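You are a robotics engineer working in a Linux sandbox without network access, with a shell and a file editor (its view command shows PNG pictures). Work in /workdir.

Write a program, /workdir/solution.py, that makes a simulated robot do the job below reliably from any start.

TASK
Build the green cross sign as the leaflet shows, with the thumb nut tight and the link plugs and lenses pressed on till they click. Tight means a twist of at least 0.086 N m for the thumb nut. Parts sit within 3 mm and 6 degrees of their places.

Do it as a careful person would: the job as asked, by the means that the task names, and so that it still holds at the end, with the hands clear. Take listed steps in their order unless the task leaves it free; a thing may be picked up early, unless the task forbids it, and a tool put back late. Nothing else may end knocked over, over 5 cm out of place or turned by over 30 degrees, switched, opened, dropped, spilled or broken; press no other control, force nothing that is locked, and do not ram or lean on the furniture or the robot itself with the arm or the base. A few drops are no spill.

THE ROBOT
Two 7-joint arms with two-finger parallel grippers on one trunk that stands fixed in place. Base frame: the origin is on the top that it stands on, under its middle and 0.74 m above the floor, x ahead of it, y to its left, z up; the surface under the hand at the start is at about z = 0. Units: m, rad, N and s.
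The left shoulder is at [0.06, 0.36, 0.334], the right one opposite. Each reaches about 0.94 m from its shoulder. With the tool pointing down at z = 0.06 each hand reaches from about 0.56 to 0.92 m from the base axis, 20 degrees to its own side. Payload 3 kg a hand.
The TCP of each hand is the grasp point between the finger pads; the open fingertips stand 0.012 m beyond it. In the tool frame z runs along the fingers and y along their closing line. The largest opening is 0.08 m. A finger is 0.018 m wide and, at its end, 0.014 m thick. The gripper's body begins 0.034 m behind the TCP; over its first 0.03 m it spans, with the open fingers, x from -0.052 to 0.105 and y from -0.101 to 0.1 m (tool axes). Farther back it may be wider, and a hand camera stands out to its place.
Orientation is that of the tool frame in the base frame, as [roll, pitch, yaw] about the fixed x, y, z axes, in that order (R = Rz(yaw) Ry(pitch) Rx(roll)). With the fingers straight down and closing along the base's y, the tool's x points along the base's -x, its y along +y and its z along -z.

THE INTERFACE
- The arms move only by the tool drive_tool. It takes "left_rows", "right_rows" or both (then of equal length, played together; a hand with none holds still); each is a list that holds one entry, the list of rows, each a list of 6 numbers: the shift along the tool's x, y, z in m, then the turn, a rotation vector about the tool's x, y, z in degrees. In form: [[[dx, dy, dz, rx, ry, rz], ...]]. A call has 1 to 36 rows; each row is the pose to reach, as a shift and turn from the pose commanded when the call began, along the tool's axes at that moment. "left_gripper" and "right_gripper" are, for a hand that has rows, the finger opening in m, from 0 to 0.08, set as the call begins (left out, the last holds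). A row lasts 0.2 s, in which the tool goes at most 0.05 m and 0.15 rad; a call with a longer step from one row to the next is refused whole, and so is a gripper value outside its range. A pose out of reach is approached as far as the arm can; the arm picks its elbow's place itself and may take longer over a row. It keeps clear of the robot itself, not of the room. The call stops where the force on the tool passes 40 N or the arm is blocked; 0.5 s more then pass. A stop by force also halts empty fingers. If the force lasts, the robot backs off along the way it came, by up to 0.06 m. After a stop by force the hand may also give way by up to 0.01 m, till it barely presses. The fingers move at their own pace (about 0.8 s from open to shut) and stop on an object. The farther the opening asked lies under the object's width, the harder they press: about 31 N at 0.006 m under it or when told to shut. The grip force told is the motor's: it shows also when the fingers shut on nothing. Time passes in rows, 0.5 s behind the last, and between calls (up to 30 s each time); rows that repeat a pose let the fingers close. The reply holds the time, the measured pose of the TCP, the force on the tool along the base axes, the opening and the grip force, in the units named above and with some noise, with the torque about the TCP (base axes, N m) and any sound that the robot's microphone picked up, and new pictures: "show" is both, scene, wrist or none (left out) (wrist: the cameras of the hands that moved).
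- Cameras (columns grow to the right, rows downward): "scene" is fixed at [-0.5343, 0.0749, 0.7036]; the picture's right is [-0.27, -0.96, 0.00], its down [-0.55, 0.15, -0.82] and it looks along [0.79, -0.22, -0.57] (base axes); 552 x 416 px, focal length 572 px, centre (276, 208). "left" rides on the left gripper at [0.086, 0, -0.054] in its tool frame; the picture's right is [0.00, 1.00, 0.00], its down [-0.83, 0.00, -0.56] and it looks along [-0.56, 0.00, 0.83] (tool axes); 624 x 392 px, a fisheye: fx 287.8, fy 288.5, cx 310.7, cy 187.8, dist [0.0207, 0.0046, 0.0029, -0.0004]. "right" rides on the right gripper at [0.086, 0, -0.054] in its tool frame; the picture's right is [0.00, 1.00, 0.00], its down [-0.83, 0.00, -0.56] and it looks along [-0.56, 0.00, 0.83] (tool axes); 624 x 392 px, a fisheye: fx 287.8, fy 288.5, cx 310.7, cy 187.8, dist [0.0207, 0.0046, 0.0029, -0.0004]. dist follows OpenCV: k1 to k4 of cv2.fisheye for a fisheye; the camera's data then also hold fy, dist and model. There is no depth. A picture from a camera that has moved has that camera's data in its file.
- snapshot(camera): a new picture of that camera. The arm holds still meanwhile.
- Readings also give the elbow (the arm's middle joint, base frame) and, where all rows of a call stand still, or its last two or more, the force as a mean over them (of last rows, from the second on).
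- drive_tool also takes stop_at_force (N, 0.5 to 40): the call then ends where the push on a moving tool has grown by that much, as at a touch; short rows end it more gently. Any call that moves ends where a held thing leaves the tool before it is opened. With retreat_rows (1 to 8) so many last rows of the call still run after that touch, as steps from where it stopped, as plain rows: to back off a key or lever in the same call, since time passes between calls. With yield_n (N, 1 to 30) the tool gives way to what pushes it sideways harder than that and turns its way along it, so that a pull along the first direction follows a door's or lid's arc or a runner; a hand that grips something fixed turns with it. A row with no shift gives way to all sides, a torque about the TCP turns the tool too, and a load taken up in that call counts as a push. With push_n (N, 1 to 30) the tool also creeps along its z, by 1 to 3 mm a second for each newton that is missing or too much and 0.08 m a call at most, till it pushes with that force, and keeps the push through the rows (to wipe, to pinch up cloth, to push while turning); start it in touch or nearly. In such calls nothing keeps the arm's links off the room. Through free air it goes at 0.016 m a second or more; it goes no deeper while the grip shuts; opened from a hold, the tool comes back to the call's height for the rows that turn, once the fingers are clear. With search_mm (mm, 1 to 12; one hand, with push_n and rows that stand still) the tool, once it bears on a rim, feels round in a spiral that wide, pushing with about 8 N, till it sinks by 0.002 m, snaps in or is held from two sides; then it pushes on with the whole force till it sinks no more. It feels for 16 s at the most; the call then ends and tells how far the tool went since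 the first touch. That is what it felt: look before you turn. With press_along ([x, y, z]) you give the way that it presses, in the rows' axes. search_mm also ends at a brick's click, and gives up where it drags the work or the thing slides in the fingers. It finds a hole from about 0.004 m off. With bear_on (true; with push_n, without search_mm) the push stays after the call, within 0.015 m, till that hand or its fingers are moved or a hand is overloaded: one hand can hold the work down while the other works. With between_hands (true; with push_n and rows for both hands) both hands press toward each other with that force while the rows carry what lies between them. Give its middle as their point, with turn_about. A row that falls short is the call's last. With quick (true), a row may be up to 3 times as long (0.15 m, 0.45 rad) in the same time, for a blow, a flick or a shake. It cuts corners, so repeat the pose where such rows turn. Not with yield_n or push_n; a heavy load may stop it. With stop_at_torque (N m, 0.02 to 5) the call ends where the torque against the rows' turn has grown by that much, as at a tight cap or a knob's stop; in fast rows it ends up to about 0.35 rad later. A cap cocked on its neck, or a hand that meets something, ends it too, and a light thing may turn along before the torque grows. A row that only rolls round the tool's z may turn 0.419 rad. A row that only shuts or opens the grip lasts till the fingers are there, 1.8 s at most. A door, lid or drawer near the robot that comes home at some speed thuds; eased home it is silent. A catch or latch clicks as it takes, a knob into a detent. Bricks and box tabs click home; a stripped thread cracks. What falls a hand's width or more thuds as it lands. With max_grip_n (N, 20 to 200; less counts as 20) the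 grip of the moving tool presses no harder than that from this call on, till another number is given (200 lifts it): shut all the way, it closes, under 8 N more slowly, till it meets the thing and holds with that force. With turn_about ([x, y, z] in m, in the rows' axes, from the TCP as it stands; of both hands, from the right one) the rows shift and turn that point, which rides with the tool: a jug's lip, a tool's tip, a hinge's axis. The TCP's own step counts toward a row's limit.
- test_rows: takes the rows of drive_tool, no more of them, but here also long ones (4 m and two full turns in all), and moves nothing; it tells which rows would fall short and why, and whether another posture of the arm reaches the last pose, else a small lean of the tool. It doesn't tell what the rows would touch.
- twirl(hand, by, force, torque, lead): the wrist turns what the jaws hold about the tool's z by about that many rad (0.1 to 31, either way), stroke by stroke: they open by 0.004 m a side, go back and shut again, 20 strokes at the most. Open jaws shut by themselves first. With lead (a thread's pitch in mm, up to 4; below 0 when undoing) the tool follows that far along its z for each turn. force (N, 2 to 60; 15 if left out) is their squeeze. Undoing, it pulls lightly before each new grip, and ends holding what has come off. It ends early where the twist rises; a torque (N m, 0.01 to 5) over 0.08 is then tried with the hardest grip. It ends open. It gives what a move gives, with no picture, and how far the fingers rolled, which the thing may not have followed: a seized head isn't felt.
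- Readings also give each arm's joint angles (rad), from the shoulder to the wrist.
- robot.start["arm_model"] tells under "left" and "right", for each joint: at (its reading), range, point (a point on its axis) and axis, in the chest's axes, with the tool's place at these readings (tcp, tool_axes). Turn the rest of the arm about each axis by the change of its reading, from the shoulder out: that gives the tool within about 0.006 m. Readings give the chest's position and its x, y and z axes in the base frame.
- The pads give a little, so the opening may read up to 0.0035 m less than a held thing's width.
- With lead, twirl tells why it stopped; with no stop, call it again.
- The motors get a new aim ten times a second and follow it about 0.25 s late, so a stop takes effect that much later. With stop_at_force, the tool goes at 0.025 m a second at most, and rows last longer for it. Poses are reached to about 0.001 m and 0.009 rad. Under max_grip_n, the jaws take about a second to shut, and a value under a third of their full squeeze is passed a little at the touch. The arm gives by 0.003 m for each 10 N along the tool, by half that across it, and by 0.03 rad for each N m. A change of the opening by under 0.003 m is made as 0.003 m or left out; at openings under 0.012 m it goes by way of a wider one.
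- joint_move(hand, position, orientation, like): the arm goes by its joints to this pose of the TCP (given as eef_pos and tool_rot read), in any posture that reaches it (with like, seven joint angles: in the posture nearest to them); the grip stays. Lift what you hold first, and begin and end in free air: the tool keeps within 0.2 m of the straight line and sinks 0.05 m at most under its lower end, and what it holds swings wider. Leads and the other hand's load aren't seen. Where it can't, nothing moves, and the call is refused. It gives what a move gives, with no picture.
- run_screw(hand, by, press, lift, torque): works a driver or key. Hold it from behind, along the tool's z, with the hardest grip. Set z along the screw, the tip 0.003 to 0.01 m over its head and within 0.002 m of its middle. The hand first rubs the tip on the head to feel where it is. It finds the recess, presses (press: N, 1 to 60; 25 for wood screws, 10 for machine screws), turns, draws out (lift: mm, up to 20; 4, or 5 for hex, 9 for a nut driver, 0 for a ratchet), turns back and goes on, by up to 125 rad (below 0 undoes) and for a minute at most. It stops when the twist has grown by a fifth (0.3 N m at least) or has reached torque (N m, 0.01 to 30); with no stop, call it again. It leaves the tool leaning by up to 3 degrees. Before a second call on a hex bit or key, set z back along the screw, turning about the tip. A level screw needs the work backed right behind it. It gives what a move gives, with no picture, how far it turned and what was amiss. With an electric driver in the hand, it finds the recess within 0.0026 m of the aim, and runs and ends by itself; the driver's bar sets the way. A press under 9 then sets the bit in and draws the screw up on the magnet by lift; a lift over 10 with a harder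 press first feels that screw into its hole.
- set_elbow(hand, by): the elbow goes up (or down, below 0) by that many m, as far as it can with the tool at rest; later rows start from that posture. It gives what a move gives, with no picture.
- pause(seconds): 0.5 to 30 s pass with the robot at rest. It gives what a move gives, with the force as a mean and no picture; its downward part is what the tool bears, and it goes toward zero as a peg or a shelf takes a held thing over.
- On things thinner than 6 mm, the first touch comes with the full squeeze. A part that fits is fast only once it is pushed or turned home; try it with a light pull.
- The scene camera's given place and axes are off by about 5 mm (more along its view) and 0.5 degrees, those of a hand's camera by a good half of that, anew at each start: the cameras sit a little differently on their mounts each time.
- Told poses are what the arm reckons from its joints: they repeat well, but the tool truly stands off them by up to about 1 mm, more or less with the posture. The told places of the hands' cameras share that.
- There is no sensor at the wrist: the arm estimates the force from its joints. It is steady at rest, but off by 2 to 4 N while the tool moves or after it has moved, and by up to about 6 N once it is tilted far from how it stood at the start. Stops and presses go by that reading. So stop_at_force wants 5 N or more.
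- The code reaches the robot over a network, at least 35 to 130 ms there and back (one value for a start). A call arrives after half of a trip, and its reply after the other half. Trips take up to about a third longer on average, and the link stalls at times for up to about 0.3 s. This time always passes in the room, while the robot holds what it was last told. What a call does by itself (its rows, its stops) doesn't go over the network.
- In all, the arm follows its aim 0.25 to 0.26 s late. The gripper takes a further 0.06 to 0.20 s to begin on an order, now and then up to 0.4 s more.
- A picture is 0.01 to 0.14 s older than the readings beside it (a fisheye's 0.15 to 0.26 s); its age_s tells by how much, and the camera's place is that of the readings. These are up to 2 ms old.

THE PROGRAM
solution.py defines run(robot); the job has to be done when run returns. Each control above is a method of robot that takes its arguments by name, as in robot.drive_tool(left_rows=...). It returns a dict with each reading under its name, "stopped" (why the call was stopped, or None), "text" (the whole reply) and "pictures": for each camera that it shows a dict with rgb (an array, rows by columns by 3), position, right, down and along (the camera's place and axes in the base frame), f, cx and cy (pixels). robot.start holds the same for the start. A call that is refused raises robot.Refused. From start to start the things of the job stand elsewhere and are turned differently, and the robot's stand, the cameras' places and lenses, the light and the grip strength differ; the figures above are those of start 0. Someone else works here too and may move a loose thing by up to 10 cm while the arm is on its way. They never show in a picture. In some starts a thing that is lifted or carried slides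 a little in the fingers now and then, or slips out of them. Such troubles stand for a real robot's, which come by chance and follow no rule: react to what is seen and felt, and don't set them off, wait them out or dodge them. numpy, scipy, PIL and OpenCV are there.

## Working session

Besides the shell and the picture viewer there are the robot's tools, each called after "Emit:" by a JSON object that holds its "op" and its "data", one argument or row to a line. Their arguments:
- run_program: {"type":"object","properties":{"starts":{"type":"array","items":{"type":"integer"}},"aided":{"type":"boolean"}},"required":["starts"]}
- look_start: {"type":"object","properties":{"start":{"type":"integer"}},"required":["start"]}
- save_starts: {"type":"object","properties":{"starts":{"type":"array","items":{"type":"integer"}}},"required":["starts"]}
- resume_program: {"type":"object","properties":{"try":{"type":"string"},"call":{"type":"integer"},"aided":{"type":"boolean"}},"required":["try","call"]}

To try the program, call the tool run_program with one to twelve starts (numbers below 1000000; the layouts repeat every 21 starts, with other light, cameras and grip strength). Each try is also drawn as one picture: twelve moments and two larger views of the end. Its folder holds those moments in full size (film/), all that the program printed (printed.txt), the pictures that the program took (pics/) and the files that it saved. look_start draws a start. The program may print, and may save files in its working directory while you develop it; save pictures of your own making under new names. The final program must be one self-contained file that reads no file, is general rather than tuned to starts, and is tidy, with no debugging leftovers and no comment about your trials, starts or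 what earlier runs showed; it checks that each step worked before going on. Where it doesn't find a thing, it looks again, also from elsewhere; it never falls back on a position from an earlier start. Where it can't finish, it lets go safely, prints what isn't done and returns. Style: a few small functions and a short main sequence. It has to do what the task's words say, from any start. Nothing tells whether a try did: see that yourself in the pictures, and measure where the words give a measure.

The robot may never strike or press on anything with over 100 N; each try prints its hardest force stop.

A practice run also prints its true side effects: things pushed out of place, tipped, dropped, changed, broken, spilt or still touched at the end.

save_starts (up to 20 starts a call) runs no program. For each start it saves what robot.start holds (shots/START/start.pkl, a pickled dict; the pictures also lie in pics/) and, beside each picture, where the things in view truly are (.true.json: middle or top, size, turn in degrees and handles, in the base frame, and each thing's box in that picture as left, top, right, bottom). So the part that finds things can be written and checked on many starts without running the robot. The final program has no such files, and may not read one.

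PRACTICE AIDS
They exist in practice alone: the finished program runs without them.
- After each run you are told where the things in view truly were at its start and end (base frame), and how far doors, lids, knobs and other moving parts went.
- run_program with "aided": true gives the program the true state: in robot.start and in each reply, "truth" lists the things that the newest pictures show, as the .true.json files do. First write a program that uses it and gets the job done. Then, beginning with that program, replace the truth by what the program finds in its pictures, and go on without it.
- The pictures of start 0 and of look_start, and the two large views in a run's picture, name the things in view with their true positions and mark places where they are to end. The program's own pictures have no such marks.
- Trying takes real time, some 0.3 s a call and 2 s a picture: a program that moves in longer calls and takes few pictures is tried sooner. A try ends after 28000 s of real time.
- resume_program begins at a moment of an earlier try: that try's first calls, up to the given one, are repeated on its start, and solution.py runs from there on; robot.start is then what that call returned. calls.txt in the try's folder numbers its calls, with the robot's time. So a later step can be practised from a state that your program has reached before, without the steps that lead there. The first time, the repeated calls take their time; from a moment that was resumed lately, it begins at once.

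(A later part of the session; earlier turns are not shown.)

```bash
cd /workdir && cat src/f_cell.py src/g_plan.py
```

```text
# ---------------------------------------------------------------- moving without touching anything

PARKING = {"left": shift(0.45, 0.37, 0.58) @ DOWN, "right": shift(0.36, -0.63, 0.55) @ turn("z", -0.7) @ DOWN}
FENCE_BEHIND, FENCE_LEFT = -0.125, 0.535


class Cell:
    """Both arms, and all that is known of the things round them."""

    def __init__(self, robot):
        self.robot = robot
        self.arms = self.left, self.right = Arm(robot, "left"), Arm(robot, "right")
        self.bench = Bench()
        self.trunk = np.vstack([MAST + [0, 0, 0, 3 * MM], *[arm.shapes[0] for arm in self.arms],
                                *[rod((*arm.points[0, :2], 0.065), (*arm.points[0, :2], 0.1), 0.102) for arm in self.arms]])
        self.failures = []
        self.rests = {arm: arm.solve(PARKING[arm.side], arm.seeds(PARKING[arm.side])[22:23])[0][0] for arm in self.arms}

    def other(self, arm):
        return self.right if arm is self.left else self.left

    def hiding_balls(self, arm):
        """The parts of the robot that may be in the way of this arm's camera."""
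        own, other = [one.balls(one.posture, hand_balls(one.width)) for one in (arm, self.other(arm))]
        return np.vstack([MAST, *[link[0] for link in own[:4] + own[7:] + other]])

    def slack(self, arm, postures, hand=None, other_posture=None, hand_margin=None):
        """For each posture, how much more room the arm has than it needs."""
        links, other = arm.balls(postures, hand), self.other(arm)
        others = other.balls(other.posture) if other_posture is None else other.balls(other_posture, PALM)
        shoulder, limb, wrist, lower, moving = [np.concatenate(links[a:b], 1) for a, b in ((1, 3), (3, 7), (5, 7), (5, 8), (3, 8))]
        standing = np.vstack([self.trunk, *[link[0] for link in others]])
        folded = norm(lower[:, :, None, :3] - shoulder[:, None, :, :3]) - lower[:, :, None, 3] - shoulder[:, None, :, 3]
        gaps = [gap_to_balls(links[7], standing) - 2 * MM, gap_to_balls(limb, standing) - 9 * MM,
                gap_to_balls(wrist, np.concatenate(others[1:3], 1)[0]) - 26 * MM, folded.min(2) - 5 * MM,
                self.bench.gaps(limb) - 15 * MM, 0.4 * (2.8 + 0.2 * (postures[:, 4:5] + 1.45) ** 2 - postures[:, 3:4]),
                moving[..., 0] - moving[..., 3] - FENCE_BEHIND, FENCE_LEFT - moving[..., 1] - moving[..., 3]]
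        if hand_margin is not None:
            gaps.append(self.bench.gaps(links[7]) - hand_margin)
        return np.min([gap.min(1) for gap in gaps], 0)

    def posture_for(self, arm, poses, hand=None, other_posture=None, hand_margin=None):
        """The best posture at the first of the poses from which the arm can follow all of them, and its cost."""
        postures, chain, costs = arm.seeds(poses[-1]), [], 0
        if not 0.19 < norm((poses[-1] @ shift(z=-0.207))[:3, 3] - arm.points[0]) < 0.8:
            return None, np.inf
        for pose in poses[::-1]:
            postures, reached = arm.solve(pose, postures)
            to_limit = np.minimum(postures - arm.limits[:, 0], arm.limits[:, 1] - postures).min(1)
            agility = np.linalg.svd(arm.jacobian(postures)[1], compute_uv=False)[:, -1]
            strain = np.clip([(0.25 - to_limit) / 0.1, (0.09 - agility) / 0.02], 0, None).sum(0)
            keep = reached & (agility > 0.03) & (to_limit > (0.115 if pose is poses[0] else 0.06))
            costs = np.maximum(costs, strain + 0.5 * abs(postures[:, 2]) + 0.2 * abs(postures[:, 4]))[keep]
            chain, postures = [link[keep] for link in chain + [postures]], postures[keep]
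            if not keep.any():
                return None, np.inf
        best, distinct = (None, np.inf), np.unique((postures / 0.4).round(), axis=0, return_index=True)[1]
        for i in sorted(distinct, key=costs.__getitem__)[:8]:
            if costs[i] < best[1] - 0.3:
                slack = self.slack(arm, np.array([link[i] for link in chain]), hand, other_posture, hand_margin).min()
                if slack > 0 and (cost := costs[i] + max(0, 1.5 - slack / 0.01)) < best[1]:
                    best = postures[i], cost
        return best

    def route(self, arm, goal):
        """The postures by way of which the arm gets to the goal through free air."""
        ends = np.array([arm.posture, goal])
        tools = arm.jacobian(ends)[0]
        needed = min(self.slack(arm, ends, hand_margin=0.025).min() - 2 * MM, 3 * MM)
        raised = [arm.solve(shift(z=rise) @ tool, end[None])[0][0]
                  for rise in (0.03, 0.08, 0.22) for end, tool in zip(ends, tools)]
        dice = np.random.default_rng(0)
        mixes = dice.dirichlet([0.3] * 6, 250) @ raised + dice.normal(0, 0.4, (250, 7)) * dice.random((250, 1))
        nodes = np.vstack([ends, np.clip(np.vstack([raised, mixes]), *(arm.limits + [0.12, -0.12]).T)])
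        places = arm.jacobian(nodes)[0][:, :3, 3]
        over_known = (places[:, 2] > 0.35) | (cdist(places[:, :2], places[:2, :2]).min(1) < 0.15)
        nodes = nodes[over_known & (self.slack(arm, nodes, hand_margin=0.025) > needed)]
        heights = arm.jacobian(nodes)[0][:, 2:3, 3] * bool(arm.part)
        lengths, checked = cdist(nodes, nodes, "chebyshev") + 0.2 * cdist(nodes, nodes) + 0.6 + 8 * heights, set()
        for _ in range(600):
            before, path = dijkstra(lengths, indices=0, return_predecessors=True)[1], [1]
            if before[1] < 0:
                break
            while path[0]:
                path.insert(0, before[path[0]])
            unchecked = [leg for leg in zip(path, path[1:]) if leg not in checked]
            if not unchecked:
                return nodes[path[1:]]
            for a, b in unchecked:
                between = np.linspace(nodes[a], nodes[b], int(norm(nodes[a] - nodes[b]) / 0.06) + 3)
                checked.add((a, b))
                if self.slack(arm, between, hand_margin=0.025).min() < needed:
                    lengths[a, b] = lengths[b, a] = 0
        raise Setback(f"the {arm.side} arm finds no free way")

    def travel(self, arm, pose, posture=None):
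        """Takes the hand to the pose through free air."""
        if posture is None:
            posture = self.posture_for(arm, [pose], hand_margin=0.02)[0]
        if posture is None:
            raise Setback(f"the {arm.side} arm cannot reach {pose[:3, 3].round(2)}")
        stops = list(self.route(arm, posture))
        while stops:
            goal = arm.jacobian(stops[0])[0][0] if len(stops) > 1 else pose
            try:
                arm.swing(goal, stops[0])
            except self.robot.Refused:
                if abs(stops[0] - arm.posture).max() > 0.35 and len(stops) < 8:
                    stops.insert(0, (arm.posture + stops[0]) / 2)
                    continue
                arm.move(goal)
            stops.pop(0)

    def parked(self, arm):
        return near(arm.aim, PARKING[arm.side], 0.02, 0.02)

    def park(self, arm):
        if not self.parked(arm):
            self.travel(arm, PARKING[arm.side], self.rests[arm])


# ---------------------------------------------------------------- choosing how a part gets to its seat

@dataclass
class Reach:
    """The way of an arm to a tool pose: by its joints to the first pose of the path, then along the path."""
    arm: Arm
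    path: list
    posture: np.ndarray
    opening: float
    cost: float


def cheapest(options, good_enough=1.0):
    """The cheapest of the options that exist. The search is the sooner content, the more of them it has seen."""
    best = None
    for count, option in enumerate(filter(None, options)):
        best = option if best is None or option.cost < best.cost else best
        if best.cost < good_enough + 0.5 * count:
            break
    return best


def followed_by(way, next_step, extra=0.0):
    """The way with the cost of the next step added, or None unless both exist."""
    onward = way and next_step()
    return onward and replace(way, cost=way.cost + onward.cost / 2 + extra)


def pinched(kind, grip):
    """The grip once the fingers have pushed the part to their middle, and its width between them."""
    body = apply(grip, kind.body)
    between = body[(abs(body[:, 0]) < 0.0115) & (body[:, 2] < 0.013), 1]
    low, high = (between.min(), between.max()) if len(between) else (0, 0)
    return shift(y=-(low + high) / 2) @ grip, high - low


def grasps(kind, pose, square):
    """Ways to take a part from above, the plainest first: cost, tool pose and opening.

    In a square grasp the pads meet two faces flat on. The others serve to get a part out of a tight spot:
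    the hand leans, is skewed, takes an end, or stands aside so that one finger sweeps the part in.
    """
    standing_nut = kind is NUT and abs(pose[2, 2]) > 0.8
    ways = [way for way in CUBE_TURNS if (pose @ way)[2, 2] > 0.8]
    ways = [ways[0] @ way for way in quarter_turns(24)] if standing_nut else ways
    end = max(kind.size) / 2 - 0.01
    manners = itertools.product((0, -20), [0], [0], [0], [0]) if square else itertools.product(
        (0, 20, -20, -26, 32, 42, 50), (0, 14, -14, 25, -25) if min(kind.size) > 0.02 else [0],
        [0] if standing_nut else (0, 11, -11, 22, -22), (0, 5 * MM, -5 * MM, end, -end), (0, 0.5, -0.5, 1, -1))
    manners = [(abs(tilt) / 20 + abs(roll) / 6 + abs(skew) / 8 + 0.6 * bool(along) + 3 * abs(sweep) + risk,
                tilt, roll, skew, along, sweep, spare)
               for tilt, roll, skew, along, sweep in manners for spare, risk in ((14 * MM, 0), (5 * MM, 1))[bool(sweep):]]
    for (cost, tilt, roll, skew, along, sweep, spare), way in itertools.product(sorted(manners), ways):
        length, width, height = kind.size if standing_nut else abs(way[:3, :3].T) @ kind.size
        hand = turn("yxz", np.array([tilt, roll, skew]) * DEG) @ DOWN
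        tips = apply(hand, solid((18, width / MM, 0), (0, 0, 12)))[:, 2].reshape(2, 2).min(0)
        depth = 11 * MM if roll or kind is SQUARE_LENS else 18 * MM
        z = max(1.5 * MM - height / 2 - tips.min(), height / 2 - depth - tips.max())
        astray = abs(along) + width / 2 * abs(np.sin(skew * DEG)) - length / 2
        if width < 0.072 and height / 2 - z - tips.max() > 4 * MM and astray < 4 * MM:
            tool = way @ shift(along - 4 * MM * hand[0, 2], -4 * MM * hand[1, 2], z) @ hand
            grip, width = pinched(kind, inv(tool))
            opening = min(width + spare, 0.08)
            aside = sweep * (0.08 - opening) / 2
            yield cost, pose @ inv(grip) @ shift(y=aside), opening + 2 * abs(aside)


class Planner:
    """Plans for one part. A grip is the pose of the part in the frame of the tool that holds it."""

    def __init__(self, cell, part, lenience=0.0):
        self.cell, self.bench, self.part, self.kind = cell, cell.bench, part, part.kind
        self.lenience, self.known = lenience, {}

    def recall(self, work, *facts):
        key = (work.__name__, *[(np.round(f, 4) + 0).tobytes() if isinstance(f, np.ndarray) else f for f in facts])
            self.known[key] = work(*facts)

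    def approach(self, tool, opening, place):
        """The hand's path to a tool pose at which the part lies at that place and how tight it is, or None."""
        hand, own = hand_balls(opening), [] if self.kind is NUT else Part(self.kind, place).boxes
        leaning = tool[2, 2] > -0.9
        raised = shift(z=0.015 + (not leaning) * abs(place[2, :3]) @ self.kind.size) @ tool
        path = [raised @ shift(z=-0.045 if leaning else -0.03), raised, tool]
        closing = np.vstack([hand_balls(width) for width in np.linspace(opening, pinched(self.kind, inv(tool) @ place)[1], 3)])
        for poses in [tool], [path[0], *line(tool, raised, 0.01)]:
            swept = moved(np.array(poses), hand)
            needed = np.where(np.arange(len(hand)) < len(PALM), 3 * MM, 0.7 * MM) - self.lenience
            if ((to_trunk := gap_to_balls(swept, self.cell.trunk)) < needed).any():
                return None
            gaps = np.min([to_trunk, self.bench.gaps(swept, self.part), *[gap_to_box(swept, box) for box in own]], 0)
            if (gaps < needed).any():
                return None
        if self.bench.gaps(moved(tool, closing), self.part).min() > -self.lenience:
            beside_fingers = self.bench.gaps(moved(shift(z=4 * MM) @ tool, hand[len(PALM):]), self.part).min()
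            return path, max(0, 2 - gaps[:, :len(PALM)].min() / 0.008, 2.5 - beside_fingers / 0.002)

    def reach(self, arm, tool, opening, place):
        """The way of this arm to such a tool pose, or None."""
        path, tight = self.recall(self.approach, tool, opening, place) or (None, 0)
        if path:
            posture, cost = self.cell.posture_for(arm, path[::2], hand_balls(opening), self.cell.rests[self.cell.other(arm)])
            cost += tight + 4 * sum(other is arm and near(tool, failed, 0.012, 12 * DEG) for other, failed in self.cell.failures)
            return None if posture is None else Reach(arm, path, posture, opening, cost)

    def fitting(self, arm, grip, lean=8 * DEG):
        """The way to a free seat with the part held like this, or None."""
        if -grip[2, 2] < np.cos(lean) or norm(inv(grip)[:2, 3]) > 0.012:
            return None
        places = [seat @ same for seat in self.bench.free_seats(self.kind) for same in quarter_turns(min(self.kind.symmetry, 4))]
        opening = pinched(self.kind, grip)[1] + 6 * MM
        return cheapest(self.recall(self.reach, arm, place @ inv(grip), opening, place) for place in places)

    def passes(self, giver, grip):
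        """Ways of both arms to hand over a part that is not held from its top, so that the other hand can fit it."""
        taker = self.cell.other(giver)
        if grip[2, 2] < -0.5 or abs(grip[1, 0]) < 0.9:
            return
        giving = hand_balls(min(pinched(self.kind, grip)[1] + 8 * MM, 0.08))
        for tool in [tool for cost, tool, _ in grasps(self.kind, np.eye(4), True) if cost == 0 and abs(tool[1, 1]) > 0.9]:
            opening, beside = self.kind.size[1] + 0.012, grip @ tool
            if gap_to_balls(moved(beside, hand_balls(opening)), giving).min() < 4 * MM - self.lenience \
                    or not (onward := self.recall(self.fitting, taker, inv(tool))):
                continue
            for pose in self.meetings(giver, beside):
                posture, cost = self.cell.posture_for(giver, [pose, pose @ shift(z=-0.06)], giving, self.cell.rests[taker])
                path = [pose @ beside @ shift(z=-0.05), pose @ beside]
                if posture is None or self.bench.gaps(moved(np.array([pose, *path]), giving)).min() < 0.03:
                    continue
                other, more = self.cell.posture_for(taker, path, hand_balls(opening), posture)
                if other is not None:
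                    yield Pass(Reach(giver, [pose], posture, 0, cost), Reach(taker, path, other, opening, more),
                               cost + more + onward.cost)

    def meetings(self, giver, beside):
        """Poses of the giving hand at which both hands point down toward each other, each from its own side."""
        across, up = unit(np.array([0, 0, 1]) - beside[:3, 2]), -unit(np.array([0.001, 0, 1]) + beside[:3, 2])
        for pitch, place in itertools.product((0, 10, -10), ((0.355, -0.06, 0.11), (0.3, -0.05, 0.18))):
            frame, pose = turn("x", pitch * DEG), shift(*place)
            way = frame[:3, 1] * (1 if giver is self.cell.right else -1)
            pose[:3, :3] = Rotation.align_vectors([way, frame[:3, 2]], [across, up])[0].as_matrix()
            yield pose

    def stages(self):
        """The free corners of the board, where a part can be put down to be taken anew."""
        return [self.bench.base @ quarter @ shift(0.083, 0.083, BOARD.size[2] / 2) for quarter in quarter_turns()]

    def finishing(self, arm, grip):
        return self.recall(self.fitting, arm, grip) or cheapest(self.passes(arm, grip), 2)

    def staging(self, arm, grip):
        """The way to put the part down where it can be taken for fitting, or None."""
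        lying = resting(self.kind, max(CUBE_TURNS, key=lambda way: way[2, :3] @ self.part.pose[2, :3]))
        opening = min(pinched(self.kind, grip)[1] + 0.008 + 0.03 * abs((lying @ inv(grip))[2, 1]), 0.08)
        places = [stage @ eighth @ lying for eighth in quarter_turns(8) for stage in self.stages()]
        return cheapest((followed_by(self.recall(self.reach, arm, place @ inv(grip), opening, place),
                                     lambda: self.recall(self.picking, place, self.finishing)) for place in places), 2)

    def picking(self, place, then):
        """The way to take the part from that place such that the next step is possible, or None."""
        return cheapest((followed_by(self.recall(self.reach, arm, tool, opening, place),
                                     lambda: self.recall(then, arm, pinched(self.kind, inv(tool) @ place)[0]), cost)
                         for cost, tool, opening in grasps(self.kind, place, then == self.finishing)
                         for arm in self.cell.arms), 2)

    def first_step(self):
        direct = self.picking(self.part.pose, self.finishing)
        return direct or self.picking(self.part.pose, self.staging)


@dataclass
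class Pass:
    giver: Reach
    taker: Reach
    cost: float
```

```bash
cd /workdir && cat src/h_skills.py src/dev.py; cat mk.sh; ls tmp; ls
```

```text
# ---------------------------------------------------------------- looking about

OUTLOOKS = {"left": [(0.5, 0.2, -30), (0.25, 0.13, -75)],
            "right": [(0.66, -0.3, 0), (0.42, -0.52, -15), (0.28, -0.56, -130), (0.2, -0.06, 110), (0.42, -0.15, 35)]}


def look(cell, arm):
    arm.drive([arm.aim])
    return View(arm, cell.robot.snapshot(camera=arm.side)["pictures"][arm.side], cell.hiding_balls(arm))


def look_from(cell, arm, poses):
    """The views from those of the poses that the hand gets to."""
    cell.park(cell.other(arm))
    for pose in poses:
        with suppress(Setback):
            cell.travel(arm, pose)
            yield look(cell, arm)


def overview(cell, height=0.33, swivel=0):
    for arm in cell.arms:
        yield from look_from(cell, arm, [shift(x, y, height) @ turn("yz", [15 * DEG, (heading + swivel) * DEG]) @ DOWN
                                         for x, y, heading in OUTLOOKS[arm.side]])


def circle(cell, place):
    """Views of a place from up to four sides."""
    views = {}
    for height, arm in itertools.product((0.17, 0.3), sorted(cell.arms, key=cell.parked)):
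        for eighth in 0, 2, 4, 6, 1, 3, 5, 7:
            pose = shift(*place[:2], height) @ turn("z", eighth * np.pi / 4) @ shift(-0.25 * height) @ DOWN
            untaken = all((eighth + side) % 8 not in views for side in (-1, 0, 1))
            if untaken and cell.posture_for(arm, [pose], None, cell.rests[cell.other(arm)], 0.025)[0] is not None:
                views.update(zip([eighth], look_from(cell, arm, [pose])))
        if len(views) > 2:
            break
    return list(views.values())


def survey(cell):
    """Finds the base and what stands round it, how the cameras sit on the hands, and the loose parts."""
    bench = cell.bench
    for arm in cell.arms:
        arm.move(shift(z=max(0, 0.36 - arm.pose[2, 3])) @ arm.pose)
    views = list(overview(cell))
    bench.find_fixtures(views)
    above = shift(*bench.base[:2, 3], 0.15)
    for arm, headings in (cell.right, (120, -50)), (cell.left, (-150, 20)):
        views += look_from(cell, arm, [above @ turn("z", heading * DEG) @ shift(0.025) @ DOWN for heading in headings])
    bench.base = calibrate(cell.arms, views, bench.base)
    bench.find_fixtures(views)
    for view in views:
        bench.notice(view)


def search(cell, kind, attempt):
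    """Looks from more and more places till as many parts of this kind are known as are still wanted."""
    busy = [arm for arm in cell.arms if not cell.parked(arm)]
    views = itertools.chain(*[look_from(cell, arm, [shift(z=0.25 - arm.aim[2, 3]) @ arm.aim]) for arm in busy],
                            overview(cell, (0.25, 0.33)[attempt % 2], (0, 30, -30)[attempt % 3]))
    while len(cell.bench.loose(kind)) < cell.bench.wanted(kind) and (view := next(views, None)):
        cell.bench.notice(view)


# ---------------------------------------------------------------- handling

@contextmanager
def visit(cell, way):
    """Brings the hand to the start of its way, and back there once the work is done or has failed."""
    arm = way.arm
    cell.failures.append((arm, way.path[-1]))
    if arm.part is None:
        arm.set_fingers(way.opening)
    cell.travel(arm, start := way.path[0], way.posture)
    try:
        yield
        cell.failures.pop()
    finally:
        if not near(arm.aim, start, 5 * MM, 3 * DEG):
            if arm.part is None and arm.width < way.opening - 2 * MM:
                arm.set_fingers(way.opening)
            for raised in way.path[1:-1]:
                arm.move(shift(z=max(0, raised[2, 3] - arm.aim[2, 3])) @ arm.aim, 0.015)
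            arm.move(way.path[0], 0.015)


def lower(arm, pose, stride, force=7):
    """Goes gently toward the pose, and tells how far the hand stays short of it."""
    poses = line(arm.aim, pose, stride)
    for first in range(0, len(poses), 36):
        if arm.drive(poses[first:first + 36], stop_at_force=force)["stopped"]:
            break
    return norm(arm.pose[:3, 3] - pose[:3, 3])


def descend(cell, way, part, place, grip):
    """Aims the way anew, at the part at this place in this grip, and goes down it; tells how far the hand stays short."""
    aimed = Planner(cell, part, MM).reach(way.arm, place @ inv(grip), way.opening, place)
    if not aimed:
        raise Setback(f"there is less room round the {part.kind.name} than it seemed")
    way.path = aimed.path
    if lower(way.arm, way.path[1], 5 * MM) > 3 * MM:
        raise Setback(f"something is in the way of the {way.arm.side} hand")
    return lower(way.arm, way.path[2], 2 * MM if way.arm.part else 4 * MM)


def find_again(cell, arm, part):
    """The part as a new picture shows it."""
    expected, part.seen_from = part.pose, AFAR
    cell.bench.notice(look(cell, arm))
    for seen in cell.bench.loose(part.kind):
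        if seen.lies_at(expected):
            seen.pose = seen.turned_like(expected)
            note("seen", part.kind.name, step_between(expected, seen.pose), seen.match, seen.lead)
            return seen
    raise Setback(f"the {part.kind.name} does not lie as it seemed to")


def shut_on(arm, part):
    grip, width = pinched(part.kind, inv(arm.pose) @ part.pose)
    arm.set_fingers(0)
    if not part.kind.size[abs(grip[1, :3]).argmax()] - 5 * MM < arm.width < width + 3 * MM:
        raise Setback(f"the fingers did not shut on the {part.kind.name}")
    arm.part, arm.grip = part, grip


def check_grip(cell, arm):
    """Sees how the part now sits between the fingers, and tells how well the picture bears that out."""
    view, part = look(cell, arm), arm.part
    held = arm.pose @ arm.grip
    poses = [fit([view], part.kind, held @ end, (0.6, 0.3, 0.8, 0.1, 2, 0.1), axes=arm.pose[:3, :3], reaches=(16, 8, 4, 2))
             for end in quarter_turns(2 if part.kind is LONG_LENS else 1)]
    verdicts = [agreement(view, part.kind, pose) for pose in poses]
    chosen = int(verdicts[-1][1] > verdicts[0][1] + part.lead + 5)
    note("grip", part.kind.name, step_between(arm.pose, poses[chosen] @ inv(arm.grip)), verdicts[chosen])
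    arm.grip = pinched(part.kind, inv(arm.pose) @ poses[chosen])[0]
    return verdicts[chosen][0]


def let_go(cell, arm, opening):
    arm.part.pose, arm.part.seen_from = arm.pose @ arm.grip, AFAR
    cell.bench.parts.append(arm.part)
    arm.part = None
    arm.set_fingers(opening)


def pick_up(cell, way, part):
    arm, grip = way.arm, inv(way.path[-1]) @ part.pose
    cell.park(cell.other(arm))
    with visit(cell, way):
        part = find_again(cell, arm, part)
        short = descend(cell, way, part, part.pose, grip)
        cell.bench.parts.remove(part)
        if short > 2 * MM:
            raise Setback(f"the fingers met something on their way to the {part.kind.name}")
        shut_on(arm, part)
        look(cell, arm)
    check_grip(cell, arm)


def put_down(cell, way):
    arm, place = way.arm, way.path[-1] @ way.arm.grip
    cell.park(cell.other(arm))
    with visit(cell, way):
        check_grip(cell, arm)
        if descend(cell, way, arm.part, place, arm.grip) > 8 * MM:
            raise Setback(f"something lies where the {arm.part.kind.name} was to be put down")
        let_go(cell, arm, way.opening)


def hand_over(cell, passing):
    giver, taker = passing.giver.arm, passing.taker.arm
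    part, grip = giver.part, inv(passing.taker.path[-1]) @ passing.giver.path[0] @ giver.grip
    cell.park(taker)
    cell.travel(giver, passing.giver.path[0], passing.giver.posture)
    with visit(cell, passing.taker):
        check_grip(cell, giver)
        part.pose = fit([look(cell, taker)], part.kind, giver.pose @ giver.grip, (0.4,) * 6)
        note("passed", step_between(giver.pose @ giver.grip, part.pose))
        taker.move(part.pose @ inv(grip) @ shift(z=-0.025), 0.015)
        if lower(taker, part.pose @ inv(grip), 4 * MM) > 2 * MM:
            raise Setback("the hands met each other")
        shut_on(taker, part)
        giver.part = None
        giver.set_fingers(giver.width + 0.01)
        giver.move(giver.aim @ shift(z=-0.06), 0.015)


def tighten(arm):
    for _ in range(5):
        reply = arm.read(arm.robot.twirl(hand=arm.side, by=25, force=15, torque=0.13, lead=1))
        arm.aim = arm.pose
        if "twist" in str(reply["stopped"]):
            return True
    return False


def press(arm):
    for force in 30, 36:
        lower(arm, shift(z=-0.028) @ arm.aim, 0.8 * MM, force)
        if arm.clicked:
            return True
    return False


def insert(cell, way):
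    arm, part, kind, seat = way.arm, way.arm.part, way.arm.part.kind, way.path[-1] @ way.arm.grip

    def height():
        return (arm.pose @ arm.grip)[2, 3] - seat[2, 3]

    cell.park(cell.other(arm))
    with visit(cell, way):
        check_grip(cell, arm)
        arm.clicked = False
        short = descend(cell, way, part, seat, arm.grip)
        note("short", short)
        if short > 2.5 * MM:
            arm.drive([arm.aim] * 3, push_n=12, search_mm=3)
            note("searched", step_between(way.path[-1], arm.pose))
        if height() > {NUT: 8, PLUG: 6}.get(kind, 4) * MM and not arm.clicked:
            raise Setback(f"the {kind.name} did not go into its seat")
        if kind in (PLUG, SQUARE_LENS, LONG_LENS) and not press(arm):
            raise Setback(f"the {kind.name} did not click")
        part.fitted = tighten(arm) and height() < 3 * MM if kind is NUT else arm.clicked
        note("home", step_between(seat, arm.pose @ arm.grip))
        let_go(cell, arm, way.opening)
    view, boxes = look(cell, arm), cell.bench.boxes(part)
    seen = fit([view], kind, seat, (3, 3, 0.5, 0.5, 0.5, 3), boxes)
    note("seated", step_between(seat, seen), agreement(view, kind, seen, boxes))
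    if not (part.fitted or near(seen, seat, 3 * MM, 5 * DEG) and agreement(view, kind, seen, boxes)[0] > 0.35 and kind is not NUT):
        raise Setback(f"the {kind.name} does not sit right")
    part.pose, part.fitted = seat, True


# ---------------------------------------------------------------- the job

def fetch(cell, kind, attempt):
    bench = cell.bench
    search(cell, kind, attempt)
    for part in sorted(bench.loose(kind), key=lambda part: norm(part.place - bench.base[:3, 3]) - part.match):
        if way := Planner(cell, part).first_step():
            return pick_up(cell, way, part)
    bench.parts = [replace(part, seen_from=AFAR) for part in bench.parts if part not in bench.loose(kind)]
    raise Setback(f"no {kind.name} is within reach")


def carry_on(cell, arm):
    """Takes the held part to its seat, or else to the other hand, or else to where it can be taken anew."""
    planner = Planner(cell, arm.part, MM)
    if way := planner.fitting(arm, arm.grip):
        insert(cell, way)
    elif passing := planner.finishing(arm, arm.grip):
        hand_over(cell, passing)
    elif way := planner.staging(arm, arm.grip):
        put_down(cell, way)
    else:
        raise Setback(f"there is no way on with the {arm.part.kind.name}")


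def fit_one(cell, kind):
    wanted, attempt = cell.bench.wanted(kind), 0
    while cell.bench.wanted(kind) == wanted:
        try:
            if holding := [arm for arm in cell.arms if arm.part]:
                carry_on(cell, holding[0])
            else:
                fetch(cell, kind, attempt)
        except Setback as setback:
            note("SETBACK", setback)
            if (attempt := attempt + 1) > 6:
                raise


def run(robot):
    cell = Cell(robot)
    try:
        survey(cell)
        for kind, count in KIT.items():
            for _ in range(count):
                fit_one(cell, kind)
    except Setback as setback:
        missing = ", ".join(f"{kind.name} ({count})" for kind in KIT if (count := cell.bench.wanted(kind)))
        print(f"Stopped because {setback}. Not fitted: {missing}.")
    for arm in cell.arms:
        with suppress(Setback):
            cell.park(arm)


import pickle, time, io, traceback
CELLS = []
_init = Cell.__init__
def _new(self, robot): _init(self, robot); CELLS.append(self)
Cell.__init__ = _new
def MINE():
    c = CELLS[-1]; b = c.bench; P = lambda p: p and {**vars(p), 'kind': p.kind.name}
    return dict(arms={a.side: (a.mount, P(a.part), a.grip) for a in c.arms}, base=b.base, leaflet=b.leaflet, block=b.block, rack=b.rack, parts=[P(p) for p in b.parts])
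LOG = open('log.txt', 'w')
def log(*a):
    print(*[np.round(x, 4).tolist() if isinstance(x, (np.ndarray, float)) else x for x in a], file=LOG, flush=True)
class Spy:
    def __init__(s, robot): s.r = robot; s.n = 0; s.start = robot.start; s.Refused = robot.Refused; s.last = dict(robot.start)
    def __getattr__(s, name):
        def f(**kw):
            s.n += 1
            side = kw.get('hand') or kw.get('camera') or ('left' if 'left_rows' in kw else 'right')
            short = {k: (np.round(v[0][-1], 4).tolist() + [len(v[0])] if k.endswith('rows') else np.round(v, 3).tolist() if not isinstance(v, str) else v) for k, v in kw.items()}
            try: r = getattr(s.r, name)(**kw)
            except s.Refused as e:
                log('#', s.n, name, short, 'REFUSED', e); raise
            s.last.update(r)
            extra = ' | '.join(l for l in r['text'].split('\n') if not l.startswith(('left_', 'right_', 'chest', 'clock', 'taken', 'left joints', 'right joints')))
            if 'clock' in r and side != 'scene': log('#', s.n, r['clock'], name, short, '->', r[side + '_eef_pos'], 'F', r[side + '_ft_force'], 'M', r[side + '_moment'], 'w', r[side + '_width'], r[side + '_grasp_force'], 'q', r[side + '_joint angles'], r['stopped'], extra)
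            else: log('#', s.n, name, short, extra)
            for c, p in r.get('pictures', {}).items():
                with open(f'pics{s.n // 150:02d}.pkl', 'ab') as out: pickle.dump(dict(n=s.n, cam=c, tag=[f.name for f in traceback.extract_stack()[-7:-2]], pic={**p, 'rgb': cv2.imencode('.png', p['rgb'])[1]}, truth=r.get('truth'), mine=MINE(), state={k: v for k, v in s.last.items() if k not in ('pictures', 'text', 'truth')}), out)
            return r
        return f
def note(*a):
    def f(x):
        if isinstance(x, np.ndarray) and x.shape == (6,): return np.round(x / [MM, MM, MM, DEG, DEG, DEG], 1).tolist()
        if isinstance(x, tuple): return [round(float(v), 2) for v in x]
        return x
    log('>>', *[f(x) for x in a])
_run = run
def run(robot):
    try: _run(Spy(robot))
    except Exception:
        log(traceback.format_exc()); raise
cat src/[a-z]_*.py src/dev.py > solution.py && python3 -c "import solution" && wc -l solution.py
a.png
b.png
base7.pkl
cal.pkl
cal_011_start15.pkl
cal_011_start16.pkl
cal_011_start2.pkl
cal_015_start0.pkl
cal_015_start1.pkl
cal_015_start10.pkl
cam.py
carry.py
clutter1.pkl
clutter10.pkl
clutter12.pkl
clutter15.pkl
clutter16.pkl
clutter18.pkl
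clutter2.pkl
crop.py
drops.py
droptest.py
e.py
e_survey.py
ed.py
fit0.py
head.py
hunt.py
inhand.py
kin0.py
lay.py
layouts.png
lg.py
lim.pkl
m_left0.png
m_left1.png
m_right0.png
m_right1.png
m_scene0.png
m_scene1.png
mont.py
moves.py
off.py
prof
ref.py
score.pkl
score.py
sm.py
t.py
track.py
truth.py
v.py
v2.py
log.txt
mk.sh
pics
runs
shots
solution.py
src
start0
tmp
```

```bash
cd /workdir && cat tmp/off.py tmp/ed.py tmp/hunt.py tmp/sm.py tmp/lay.py tmp/droptest.py
```

```text
import sys,pickle,time,types,glob
sys.path.insert(0,'/workdir/tmp')
from cam import load,mont
for f in sorted(glob.glob('/workdir/src/[a-z]_*.py')): exec(compile(open(f).read(),f,'exec'))
def cell_for(s):
    class R: start=pickle.load(open(f'/workdir/shots/{s%21 if s%21<20 else 0}/start.pkl','rb')); Refused=KeyError
    return Cell(R)
def view_of(cell,d):
    for a in cell.arms: a.read(d['state'])
    a=cell.left if d['cam']=='left' else cell.right
    v=View(a,d['pic'],cell.hiding_balls(a)); v.raw=d['pic']['rgb']; v.d=d; return v
def draw(view,things,k=2,im=None):
    im=cv2.resize(np.ascontiguousarray(view.raw[...,::-1]),None,fx=k,fy=k,interpolation=cv2.INTER_CUBIC) if im is None else im
    for kind,pose in things:
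        P,n,o,_=edges(view,kind,pose,2)
        if len(P):
            for p,e in zip(view.project(P),o): cv2.circle(im,tuple(np.round(((p+.5)*k-.5)*16).astype(int).tolist()),14,(255,255,0) if abs(e)<1.2 else (255,0,255),-1,cv2.LINE_AA,4)
    return im
def yaw(p): return round(float(np.degrees(np.arctan2(p[1,0],p[0,0]))),1)
def mm(v): return np.round(np.asarray(v)*1000,1).tolist()

KINDS={k.name:k for k in KIT}
def pics(run):
    out=[d for f in sorted(glob.glob(f'/workdir/runs/{run}/pics*.pkl')) for d in load(f)]
    for d in out:
        if d['pic']['rgb'].ndim<3: d['pic']['rgb']=cv2.imdecode(d['pic']['rgb'],1)
    return out
def restore(cell,d):
    m=d['mine']; b=cell.bench; P=lambda p:p and Part(**{**{k:v for k,v in p.items() if k in Part.__dataclass_fields__},'kind':KINDS[p['kind']]})
    for a in cell.arms: a.mount,p,a.grip=m['arms'][a.side]; a.part=P(p)
    b.rack=m.get('rack'); b.base,b.leaflet,b.block,b.parts=m['base'],m['leaflet'],m['block'],[P(p) for p in m['parts']]
    if b.base is not None: b.list_fixtures()
    v=view_of(cell,d)
    for a in cell.arms: a.aim=a.pose
    return v
def bgr(d): return np.ascontiguousarray(d['pic']['rgb'][...,::-1])
def st(x): return np.round(x/[MM,MM,MM,DEG,DEG,DEG],1).tolist()
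def true_part(t):
    k=KINDS[t['name']]; P=shift(*t['centre'])@turn('z',t['yaw']*DEG)
    if k is PLUG: P=P@turn('x',t['tilt']*DEG)@shift(z=.0045)
    p=Part(k,P); p.tilt=t['tilt']; p.foot=t['foot_top_z'][0]; return p
def true_parts(d): return [true_part(t) for t in d['truth'] or [] if t['name'] in KINDS]
def final(D):
    m=D[-1]['mine']
    for d in D:
        e=d['mine']
        for k in 'base','leaflet','block','rack': e[k]=m.get(k)
        e['arms']={s:(m['arms'][s][0],*v[1:]) for s,v in e['arms'].items()}
    return D
def short(k): return {'driver block':'dri','thumb nut':'nut','light module':'mod','link plug':'plug','square lens':'squ','long lens':'lon'}[k.name]
def ed(name,*pairs):
    p='/workdir/src/'+name; s=open(p).read()
    for a,b in zip(pairs[::2],pairs[1::2]):
        if isinstance(a,tuple):
            assert s.count(a[0])==1,(a[0],s.count(a[0])); i=s.index(a[0]); j=s.index(a[1],i+1) if a[1] else len(s); s=s[:i]+b+s[j:]
        else:
            assert s.count(a)==1,(a,s.count(a)); s=s.replace(a,b)
    open(p,'w').write(s)
from drops import *
def work(run):
    c=cell_for(int(run.split('start')[1])); out=[]; old=[]
    for _,k,p,G,t in cases(run):
        if not t: continue
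        V=[restore(c,d) for d in G]; restore(c,G[0]); b=c.bench; C=np.array(t['centre']); b.SC=[]; t0=time.time()
        T=[x for d in G for x in d['truth'] if x['name'] in KINDS and x is not t and norm(C-x['centre'])>.004]
        b.parts=[q for q in b.parts if all(norm(q.place-o.place)>.04 for o in old) and any(x['name']==q.kind.name and norm(q.place-x['centre'])<.02 for x in T)]+old
        tr=b.traces(V,k,p,.25); D=[norm(x-C) for x in tr]; i=int(np.argmin(D)) if D and min(D)<.035 else -1
        f=b.identify(V,k,tr[i] if i>=0 else C); old.append(f)
        P=f.pose@shift(z=-.0045*(k is PLUG)); tilt=np.degrees(np.arccos(np.clip(P[2,2],-1,1)))
        alt=[v for v,_,q in b.FINE if not f.lies_at(q)]
        v=min(V,key=lambda v:norm(v.project(C[None])[0]-v.centre)); z=150/(1.7*max(k.size)/norm(C-v.eye)*288+10)
        im=cv2.getRectSubPix(draw(v,[(k,f.pose)],z),(150,150),tuple(map(float,(v.project(C[None])[0]+.5)*z)))
        ok=norm(P[:3,3]-C)<.004 and (abs(tilt-t['tilt'])<7 or k is NUT and abs(180-tilt-t['tilt'])<7); cv2.putText(im,f"{run[9:]}/{G[0]['n']}",(1,10),0,.4,(0,255,255),1)
        out.append((ok,f"{short(k)} {run[9:]}/{G[0]['n']} tr{i} {np.round(b.SC,2).tolist()}{[mm(x) for x in tr] if k is MODULE else str()} e{norm(P[:3,3]-C)*1e3:.0f} t{tilt:.0f}/{t['tilt']} m{f.match:.2f} v{b.FINE[0][0]:.0f}/{max(alt or [0]):.0f} {time.time()-t0:.0f}s"+' BAD'*(not ok),im))
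    return out
if __name__=='__main__':
    from multiprocessing import Pool
    R=sum(Pool(2).map(work,runs(sys.argv[1:]),1),[])
    print(sum(r[0] for r in R),len(R),*[s for ok,s,_ in sorted(R,key=lambda r:r[1]) if not ok or s[:3] in ("lon","squ")],sep="\n")
    cv2.imwrite('tmp/a.png',mont([i for ok,_,i in R if not ok],8))
import sys,re,numpy as np,glob
NM=(('driver block','dri'),('thumb nut','nut'),('light module','mod'),('link plug','plug'),('square lens','squ'),('long lens','lon'),('does not lie as it seemed to','differs'),('the ',''))
runs=[r.split('/')[1] for a in sys.argv[1:] for r in sorted(glob.glob(f'runs/{a}' if '_' in a else f'runs/{a}_*'))]
for f in runs:
    print('==',f[4:],end=': '); refs=0; kind=''; snaps=0
    for i,l in enumerate(open(f'runs/{f}/log.txt').read().split('\n'),1):
        if l.startswith('>>'):
            l=l[3:]
            for a,b in NM: l=l.replace(a,b)
            V=[np.array(eval(x)) for x in re.findall(r'\[[-\d., e]*,[-\d., e]*\]',l)]
            s=re.sub(r'-?\b0\.0\b','0',l).replace(', ',' ')
            if l.startswith('seen'): kind=l.split()[1]
            elif l.startswith('SETBACK'): print(f'\n  {i}!!'+l[8:],end=' ')
            elif l.startswith('grip'):
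                if np.linalg.norm(V[0][[0,2]])>2.2 or abs(V[0][3:]).max()>3 or V[1][0]<.4: print(f'{i}:{s}',end=' ')
            elif l.startswith('short'):
                if float(l.split()[1])>.0025 and kind!='nut': print(f'{i}:{kind} short{float(l.split()[1])*1e3:.0f}',end=' ')
            elif l.startswith(('searched','home','passed')):
                if np.linalg.norm(V[0][:2])>2.5 or abs(V[0][3:5]).max()>3 or l.startswith('home') and abs(V[0][2])>2: print(f'{i}:{kind} {s}',end=' ')
            elif l.startswith('seated'):
                if np.linalg.norm(V[0][:3])>2 or abs(V[0][3:]).max()>2.5 or V[1][0]<.5: print(f'{i}:{kind} {s}',end=' ')
            else: print(f'{i}:{s}',end=' ')
        elif 'REFUSED' in l: refs+=1
        elif l.startswith('Traceback'): print('\nCRASH',open(f'runs/{f}/log.txt').read()[-700:])
        else:
            if m:=re.search(r'heard: ([^|]*)',l):
                if m[1].strip()=='snap': snaps+=1
                else: print(f'{i}<{m[1]}>',end=' ')
            if (m:=re.search(r'stopped[^:]*: ([^;|]*)',l)) and not re.search('changed by as much|it sank and|twist at',m[1]): print(f'{i}<{m[1][:60]}>',end=' ')
    print(f'| refs {refs} snaps {snaps}')
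from off import *
from truth import truth
import os
def layout(s):
    T={(x['name'],tuple(x['centre'])):x for x in truth(s)}
    if os.path.exists(f'runs/011_start{s}'):
        T={(x['name'],tuple(x['centre'])):x for d in load(f'runs/011_start{s}/pics.pkl') for x in d['truth']}
    c=cell_for(s); b=c.bench; N={k.name:k for k in KIT}
    b.base=shift(.358,-.1725,.006)@turn('z',45*DEG); M=np.eye(4)
    if s==18: nb=shift(.3307,-.2752,.006); M=nb@inv(b.base); b.base=nb
    leaf=M@shift(.551,.021)@turn('z',-45*DEG); b.block=M@shift(.174,.082,.006)@turn('z',-45*DEG)
    for x in T.values():
        P=shift(*x['centre'])@turn('z',x['yaw']*DEG)
        if x['name']=='sign leaflet': leaf=shift(z=-x['centre'][2])@P
        if x['name']=='plug block': b.block=P
        if x['name'] in N:
            k=N[x['name']]
            if k is PLUG: P=P@turn('x',x['tilt']*DEG)@shift(z=.0045); P[2,3]=.006 if x['tilt'] else .018
            b.parts.append(Part(k,P))
    b.leaflet=leaf@shift(y=-.0965)@ON_ITS_STAND
    b.rack=M@shift(.6235,-.4315,.042)@turn('z',-135*DEG); b.list_fixtures()
    for a in c.arms: a.posture=c.rests[a]; a.pose=a.aim=PARKING[a.side]
    return c

def trial(s):
    c=layout(s); b=c.bench; out=[]; t0=time.time()
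    for k,n in KIT.items():
        seats=[b.base@q@shift(SEATS[k][0]*MM,0,SEATS[k][1]*MM) for q in quarter_turns()[:n]]
        while seats:
            L=b.loose(k)
            if not L: b.parts+=[Part(k,x,fitted=True) for x in seats]; break
            for p in L:
                t=time.time(); P=Planner(c,p); r=P.first_step()
                if r: break
            if not r: out.append(f'**FAIL {k.name} {mm(p.place[:2])} {yaw(p.pose)}**'); pose=seats[0]
            else:
                g=inv(r.path[-1])@p.pose; f=P.finishing(r.arm,g); how='' if isinstance(f,Reach) else 'p' if f else 'S'
                out.append(f'{k.name[:3]}:{r.arm.side[0].upper()}{how}{r.cost:.0f}'+(f'({time.time()-t:.0f}s)' if time.time()-t>8 else ''))
                pose=f.path[-1]@g if how=='' else seats[0]
            i=np.argmin([norm(x[:3,3]-pose[:3,3]) for x in seats]); p.pose=seats.pop(i); p.fitted=True
    return f'{s} {time.time()-t0:.0f}s '+' '.join(out)
if __name__=='__main__':
    from multiprocessing import Pool
    for r in Pool(2).imap(trial,[int(a) for a in sys.argv[1:]] or range(20)): print(r,flush=True)


def _run(robot):
    cell = Cell(robot); survey(cell); b = cell.bench; dice = np.random.default_rng(int(1e4 * abs(cell.left.pose[0, 3] + b.parts[0].place[0])))
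    done = []
    for kind in (DRIVER, NUT, MODULE, SQUARE_LENS, LONG_LENS, PLUG, MODULE, LONG_LENS, MODULE, LONG_LENS, PLUG):
        try:
            for part in b.loose(kind):
                if way := Planner(cell, part).first_step(): break
            else: continue
            pick_up(cell, way, part); arm = way.arm
            for _ in range(60):
                p = dice.uniform((0.18, -0.42, 0.1), (0.52, 0.12, 0.2))
                pose = shift(*p) @ turn("xyz", dice.normal(0, [0.35, 0.35, 3])) @ DOWN
                if all(norm(p[:2] - q[:2]) > 0.09 for q in done) and p[0] + p[1] < 0.4 and p[0] - p[1] < 0.82 and p[0] + p[1] > 0.02 and cell.posture_for(arm, [pose], hand_margin=0.03)[0] is not None: break
            cell.travel(arm, pose); arm.part = None; arm.set_fingers(0.08); done.append(p)
            arm.move(shift(z=0.05) @ arm.aim)
            note("DROP", kind.name, p)
            for view in circle(cell, p):
                b.notice(view)
        except Setback as s:
            note("SETBACK", s)
            for arm in cell.arms:
                if arm.part: arm.part = None; arm.set_fingers(0.08)
```

```bash
cd /workdir && sh mk.sh && cat tmp/drops.py tmp/lg.py tmp/score.py && df -h . | tail -1 && du -sh runs
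```

```text
1408 solution.py
from inhand import *
import re
def cases(run):
    D=final(pics(run)); L=open(f'runs/{run}/log.txt').read().split('\n'); n=0; out=[]
    for l in L:
        if l.startswith('# '): n=int(l.split()[1])
        if l.startswith('>> DROP'):
            k=KINDS[l[8:l.index(' [')]]; p=np.array(eval(l[l.index('['):]))
            G=list(itertools.takewhile(lambda d:'circle' in d['tag'],[d for d in D if d['n']>n]))
            before=[t for d in D if d['n']<=n for t in d['truth'] if t['name']==k.name]
            T=[t for d in G for t in d['truth'] if t['name']==k.name]
            t=max(T,key=lambda t:min(norm(np.array(t['centre'])-o['centre']) for o in before),default=None)
            if G: out.append((run,k,p,G,t))
    return out
if __name__=='__main__':
    ims=[]
    for run in runs(['017']):
        c=cell_for(int(run.split('start')[1]))
        for _,k,p,G,t in cases(run):
            if not t: print(run,short(k),'unseen'); continue
            V=[restore(c,d) for d in G]; C=np.array(t['centre']); v=min(V,key=lambda v:norm(v.project(C[None])[0]-v.centre))
            z=120/(1.9*max(k.size)/norm(C-v.eye)*288+10); im=cv2.getRectSubPix(draw(v,[],z),(120,120),tuple(map(float,(v.project(C[None])[0]+.5)*z)))
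            cv2.putText(im,f"{len(ims)} t{t['tilt']} d{norm((C-p)[:2])*100:.0f} h{p[2]*100:.0f} v{len(G)}",(1,10),0,.33,(0,255,255),1); ims.append((short(k),im))
    cv2.imwrite('tmp/a.png',mont([i for k,i in sorted(ims,key=lambda x:x[0])],10))
import sys,re
f,a,b=sys.argv[1],int(sys.argv[2]),int(sys.argv[3]); Q=len(sys.argv)>4
for l in open(f'runs/{f}/log.txt').read().split('\n')[a-1:b]:
    if 'snapshot' in l: print('  snap',l.split()[1]); continue
    if not Q: l=re.sub(r" q \[[^]]*\]",'',l); l=re.sub(r", 'like': \[[^]]*\]",'',l); l=re.sub(r", 'orientation': \[[^]]*\]",'',l)
    l=re.sub(r" M \[[^]]*\]",'',l); l=re.sub(r"\| stopped.*",'',l)
    for x,y in (("'",''),('drive_tool ',''),('_rows',''),('-0.0,','0,'),(' 0.0,',' 0,'),('[0.0,','[0,'),(' None',''),(', ',' '),('position: ',''),('hand: ',''),('; the commanded pose is now the measured one',''),('0 0 0 0 0 0','still')): l=l.replace(x,y)
    print(l[:330])
from off import *
def work(run):
    D=final(pics(run)); c=cell_for(int(run.split('start')[1])); rows=[]
    for d in D:
        v=restore(c,d); b=c.bench
        if v.arm.part: continue
        T=true_parts(d); b.parts=[p for p in b.parts if p.fitted]
        for k in KIT:
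            if not b.wanted(k): continue
            F=b.spot(v,k,k.size)
            for t in [t for t in T if t.kind is k]:
                f=min(F,key=lambda f:norm(f.place-t.place),default=None)
                if f is not None and norm(f.place-t.place)<.015: F.remove(f)
                else: f=None
                if t.foot>.014 or t.tilt not in(0,90): continue
                share=agreement(v,k,t.pose,b.fixtures+[o.boxes[0] for o in T if o is not t])[2]
                e=None if f is None else step_between(t.pose,like(f.pose,t.pose,k))
                rows.append(dict(run=run,n=d['n'],k=short(k),true=1,share=share,dist=norm(t.place-v.eye),match=f and f.match or 0,e=e,at=mm(t.place[:2]),f=f and f.pose,t=t.pose))
            for f in F: rows.append(dict(run=run,n=d['n'],k=short(k),true=0,match=f.match,at=mm(f.place[:2]),dist=norm(f.place-v.eye),f=f.pose,on=[short(t.kind) for t in T if norm(t.place-f.place)<.05]))
    return rows
if __name__=='__main__':
    from multiprocessing import Pool
    if sys.argv[1:]: R=sum(Pool(2).map(work,sys.argv[1:],1),[]); pickle.dump(R,open('tmp/score.pkl','wb'))
    R=pickle.load(open('tmp/score.pkl','rb')); TH=.44
    for k in 'dri nut mod plug squ lon'.split():
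        for lo,hi in (0,.25),(.25,.5),(.5,2):
            A=[r for r in R if r['k']==k and r['true'] and r['share']>.9 and lo<r['dist']<hi]; G=[r for r in A if r['match']>TH]
            Fa=[r for r in R if r['k']==k and not r['true'] and lo<r['dist']<hi and r['match']>TH]
            if A: print(k,hi,f'{len(G)}/{len(A)} match',np.percentile([r['match'] for r in A],[10,50]).round(2),'err',np.percentile([norm(r['e'][:3])*1e3 for r in G] or [0],[50,90,100]).round(1),'deg',np.percentile([norm(r['e'][3:])/DEG for r in G] or [0],[50,90]).round(1),'flipped',sum(norm(r['e'][3:])>.5 for r in G),'false',len(Fa),max([round(r['match'],2) for r in Fa] or [0]))
/dev/vda        252G  2.7G   79G   4% /
1.2G	runs
```

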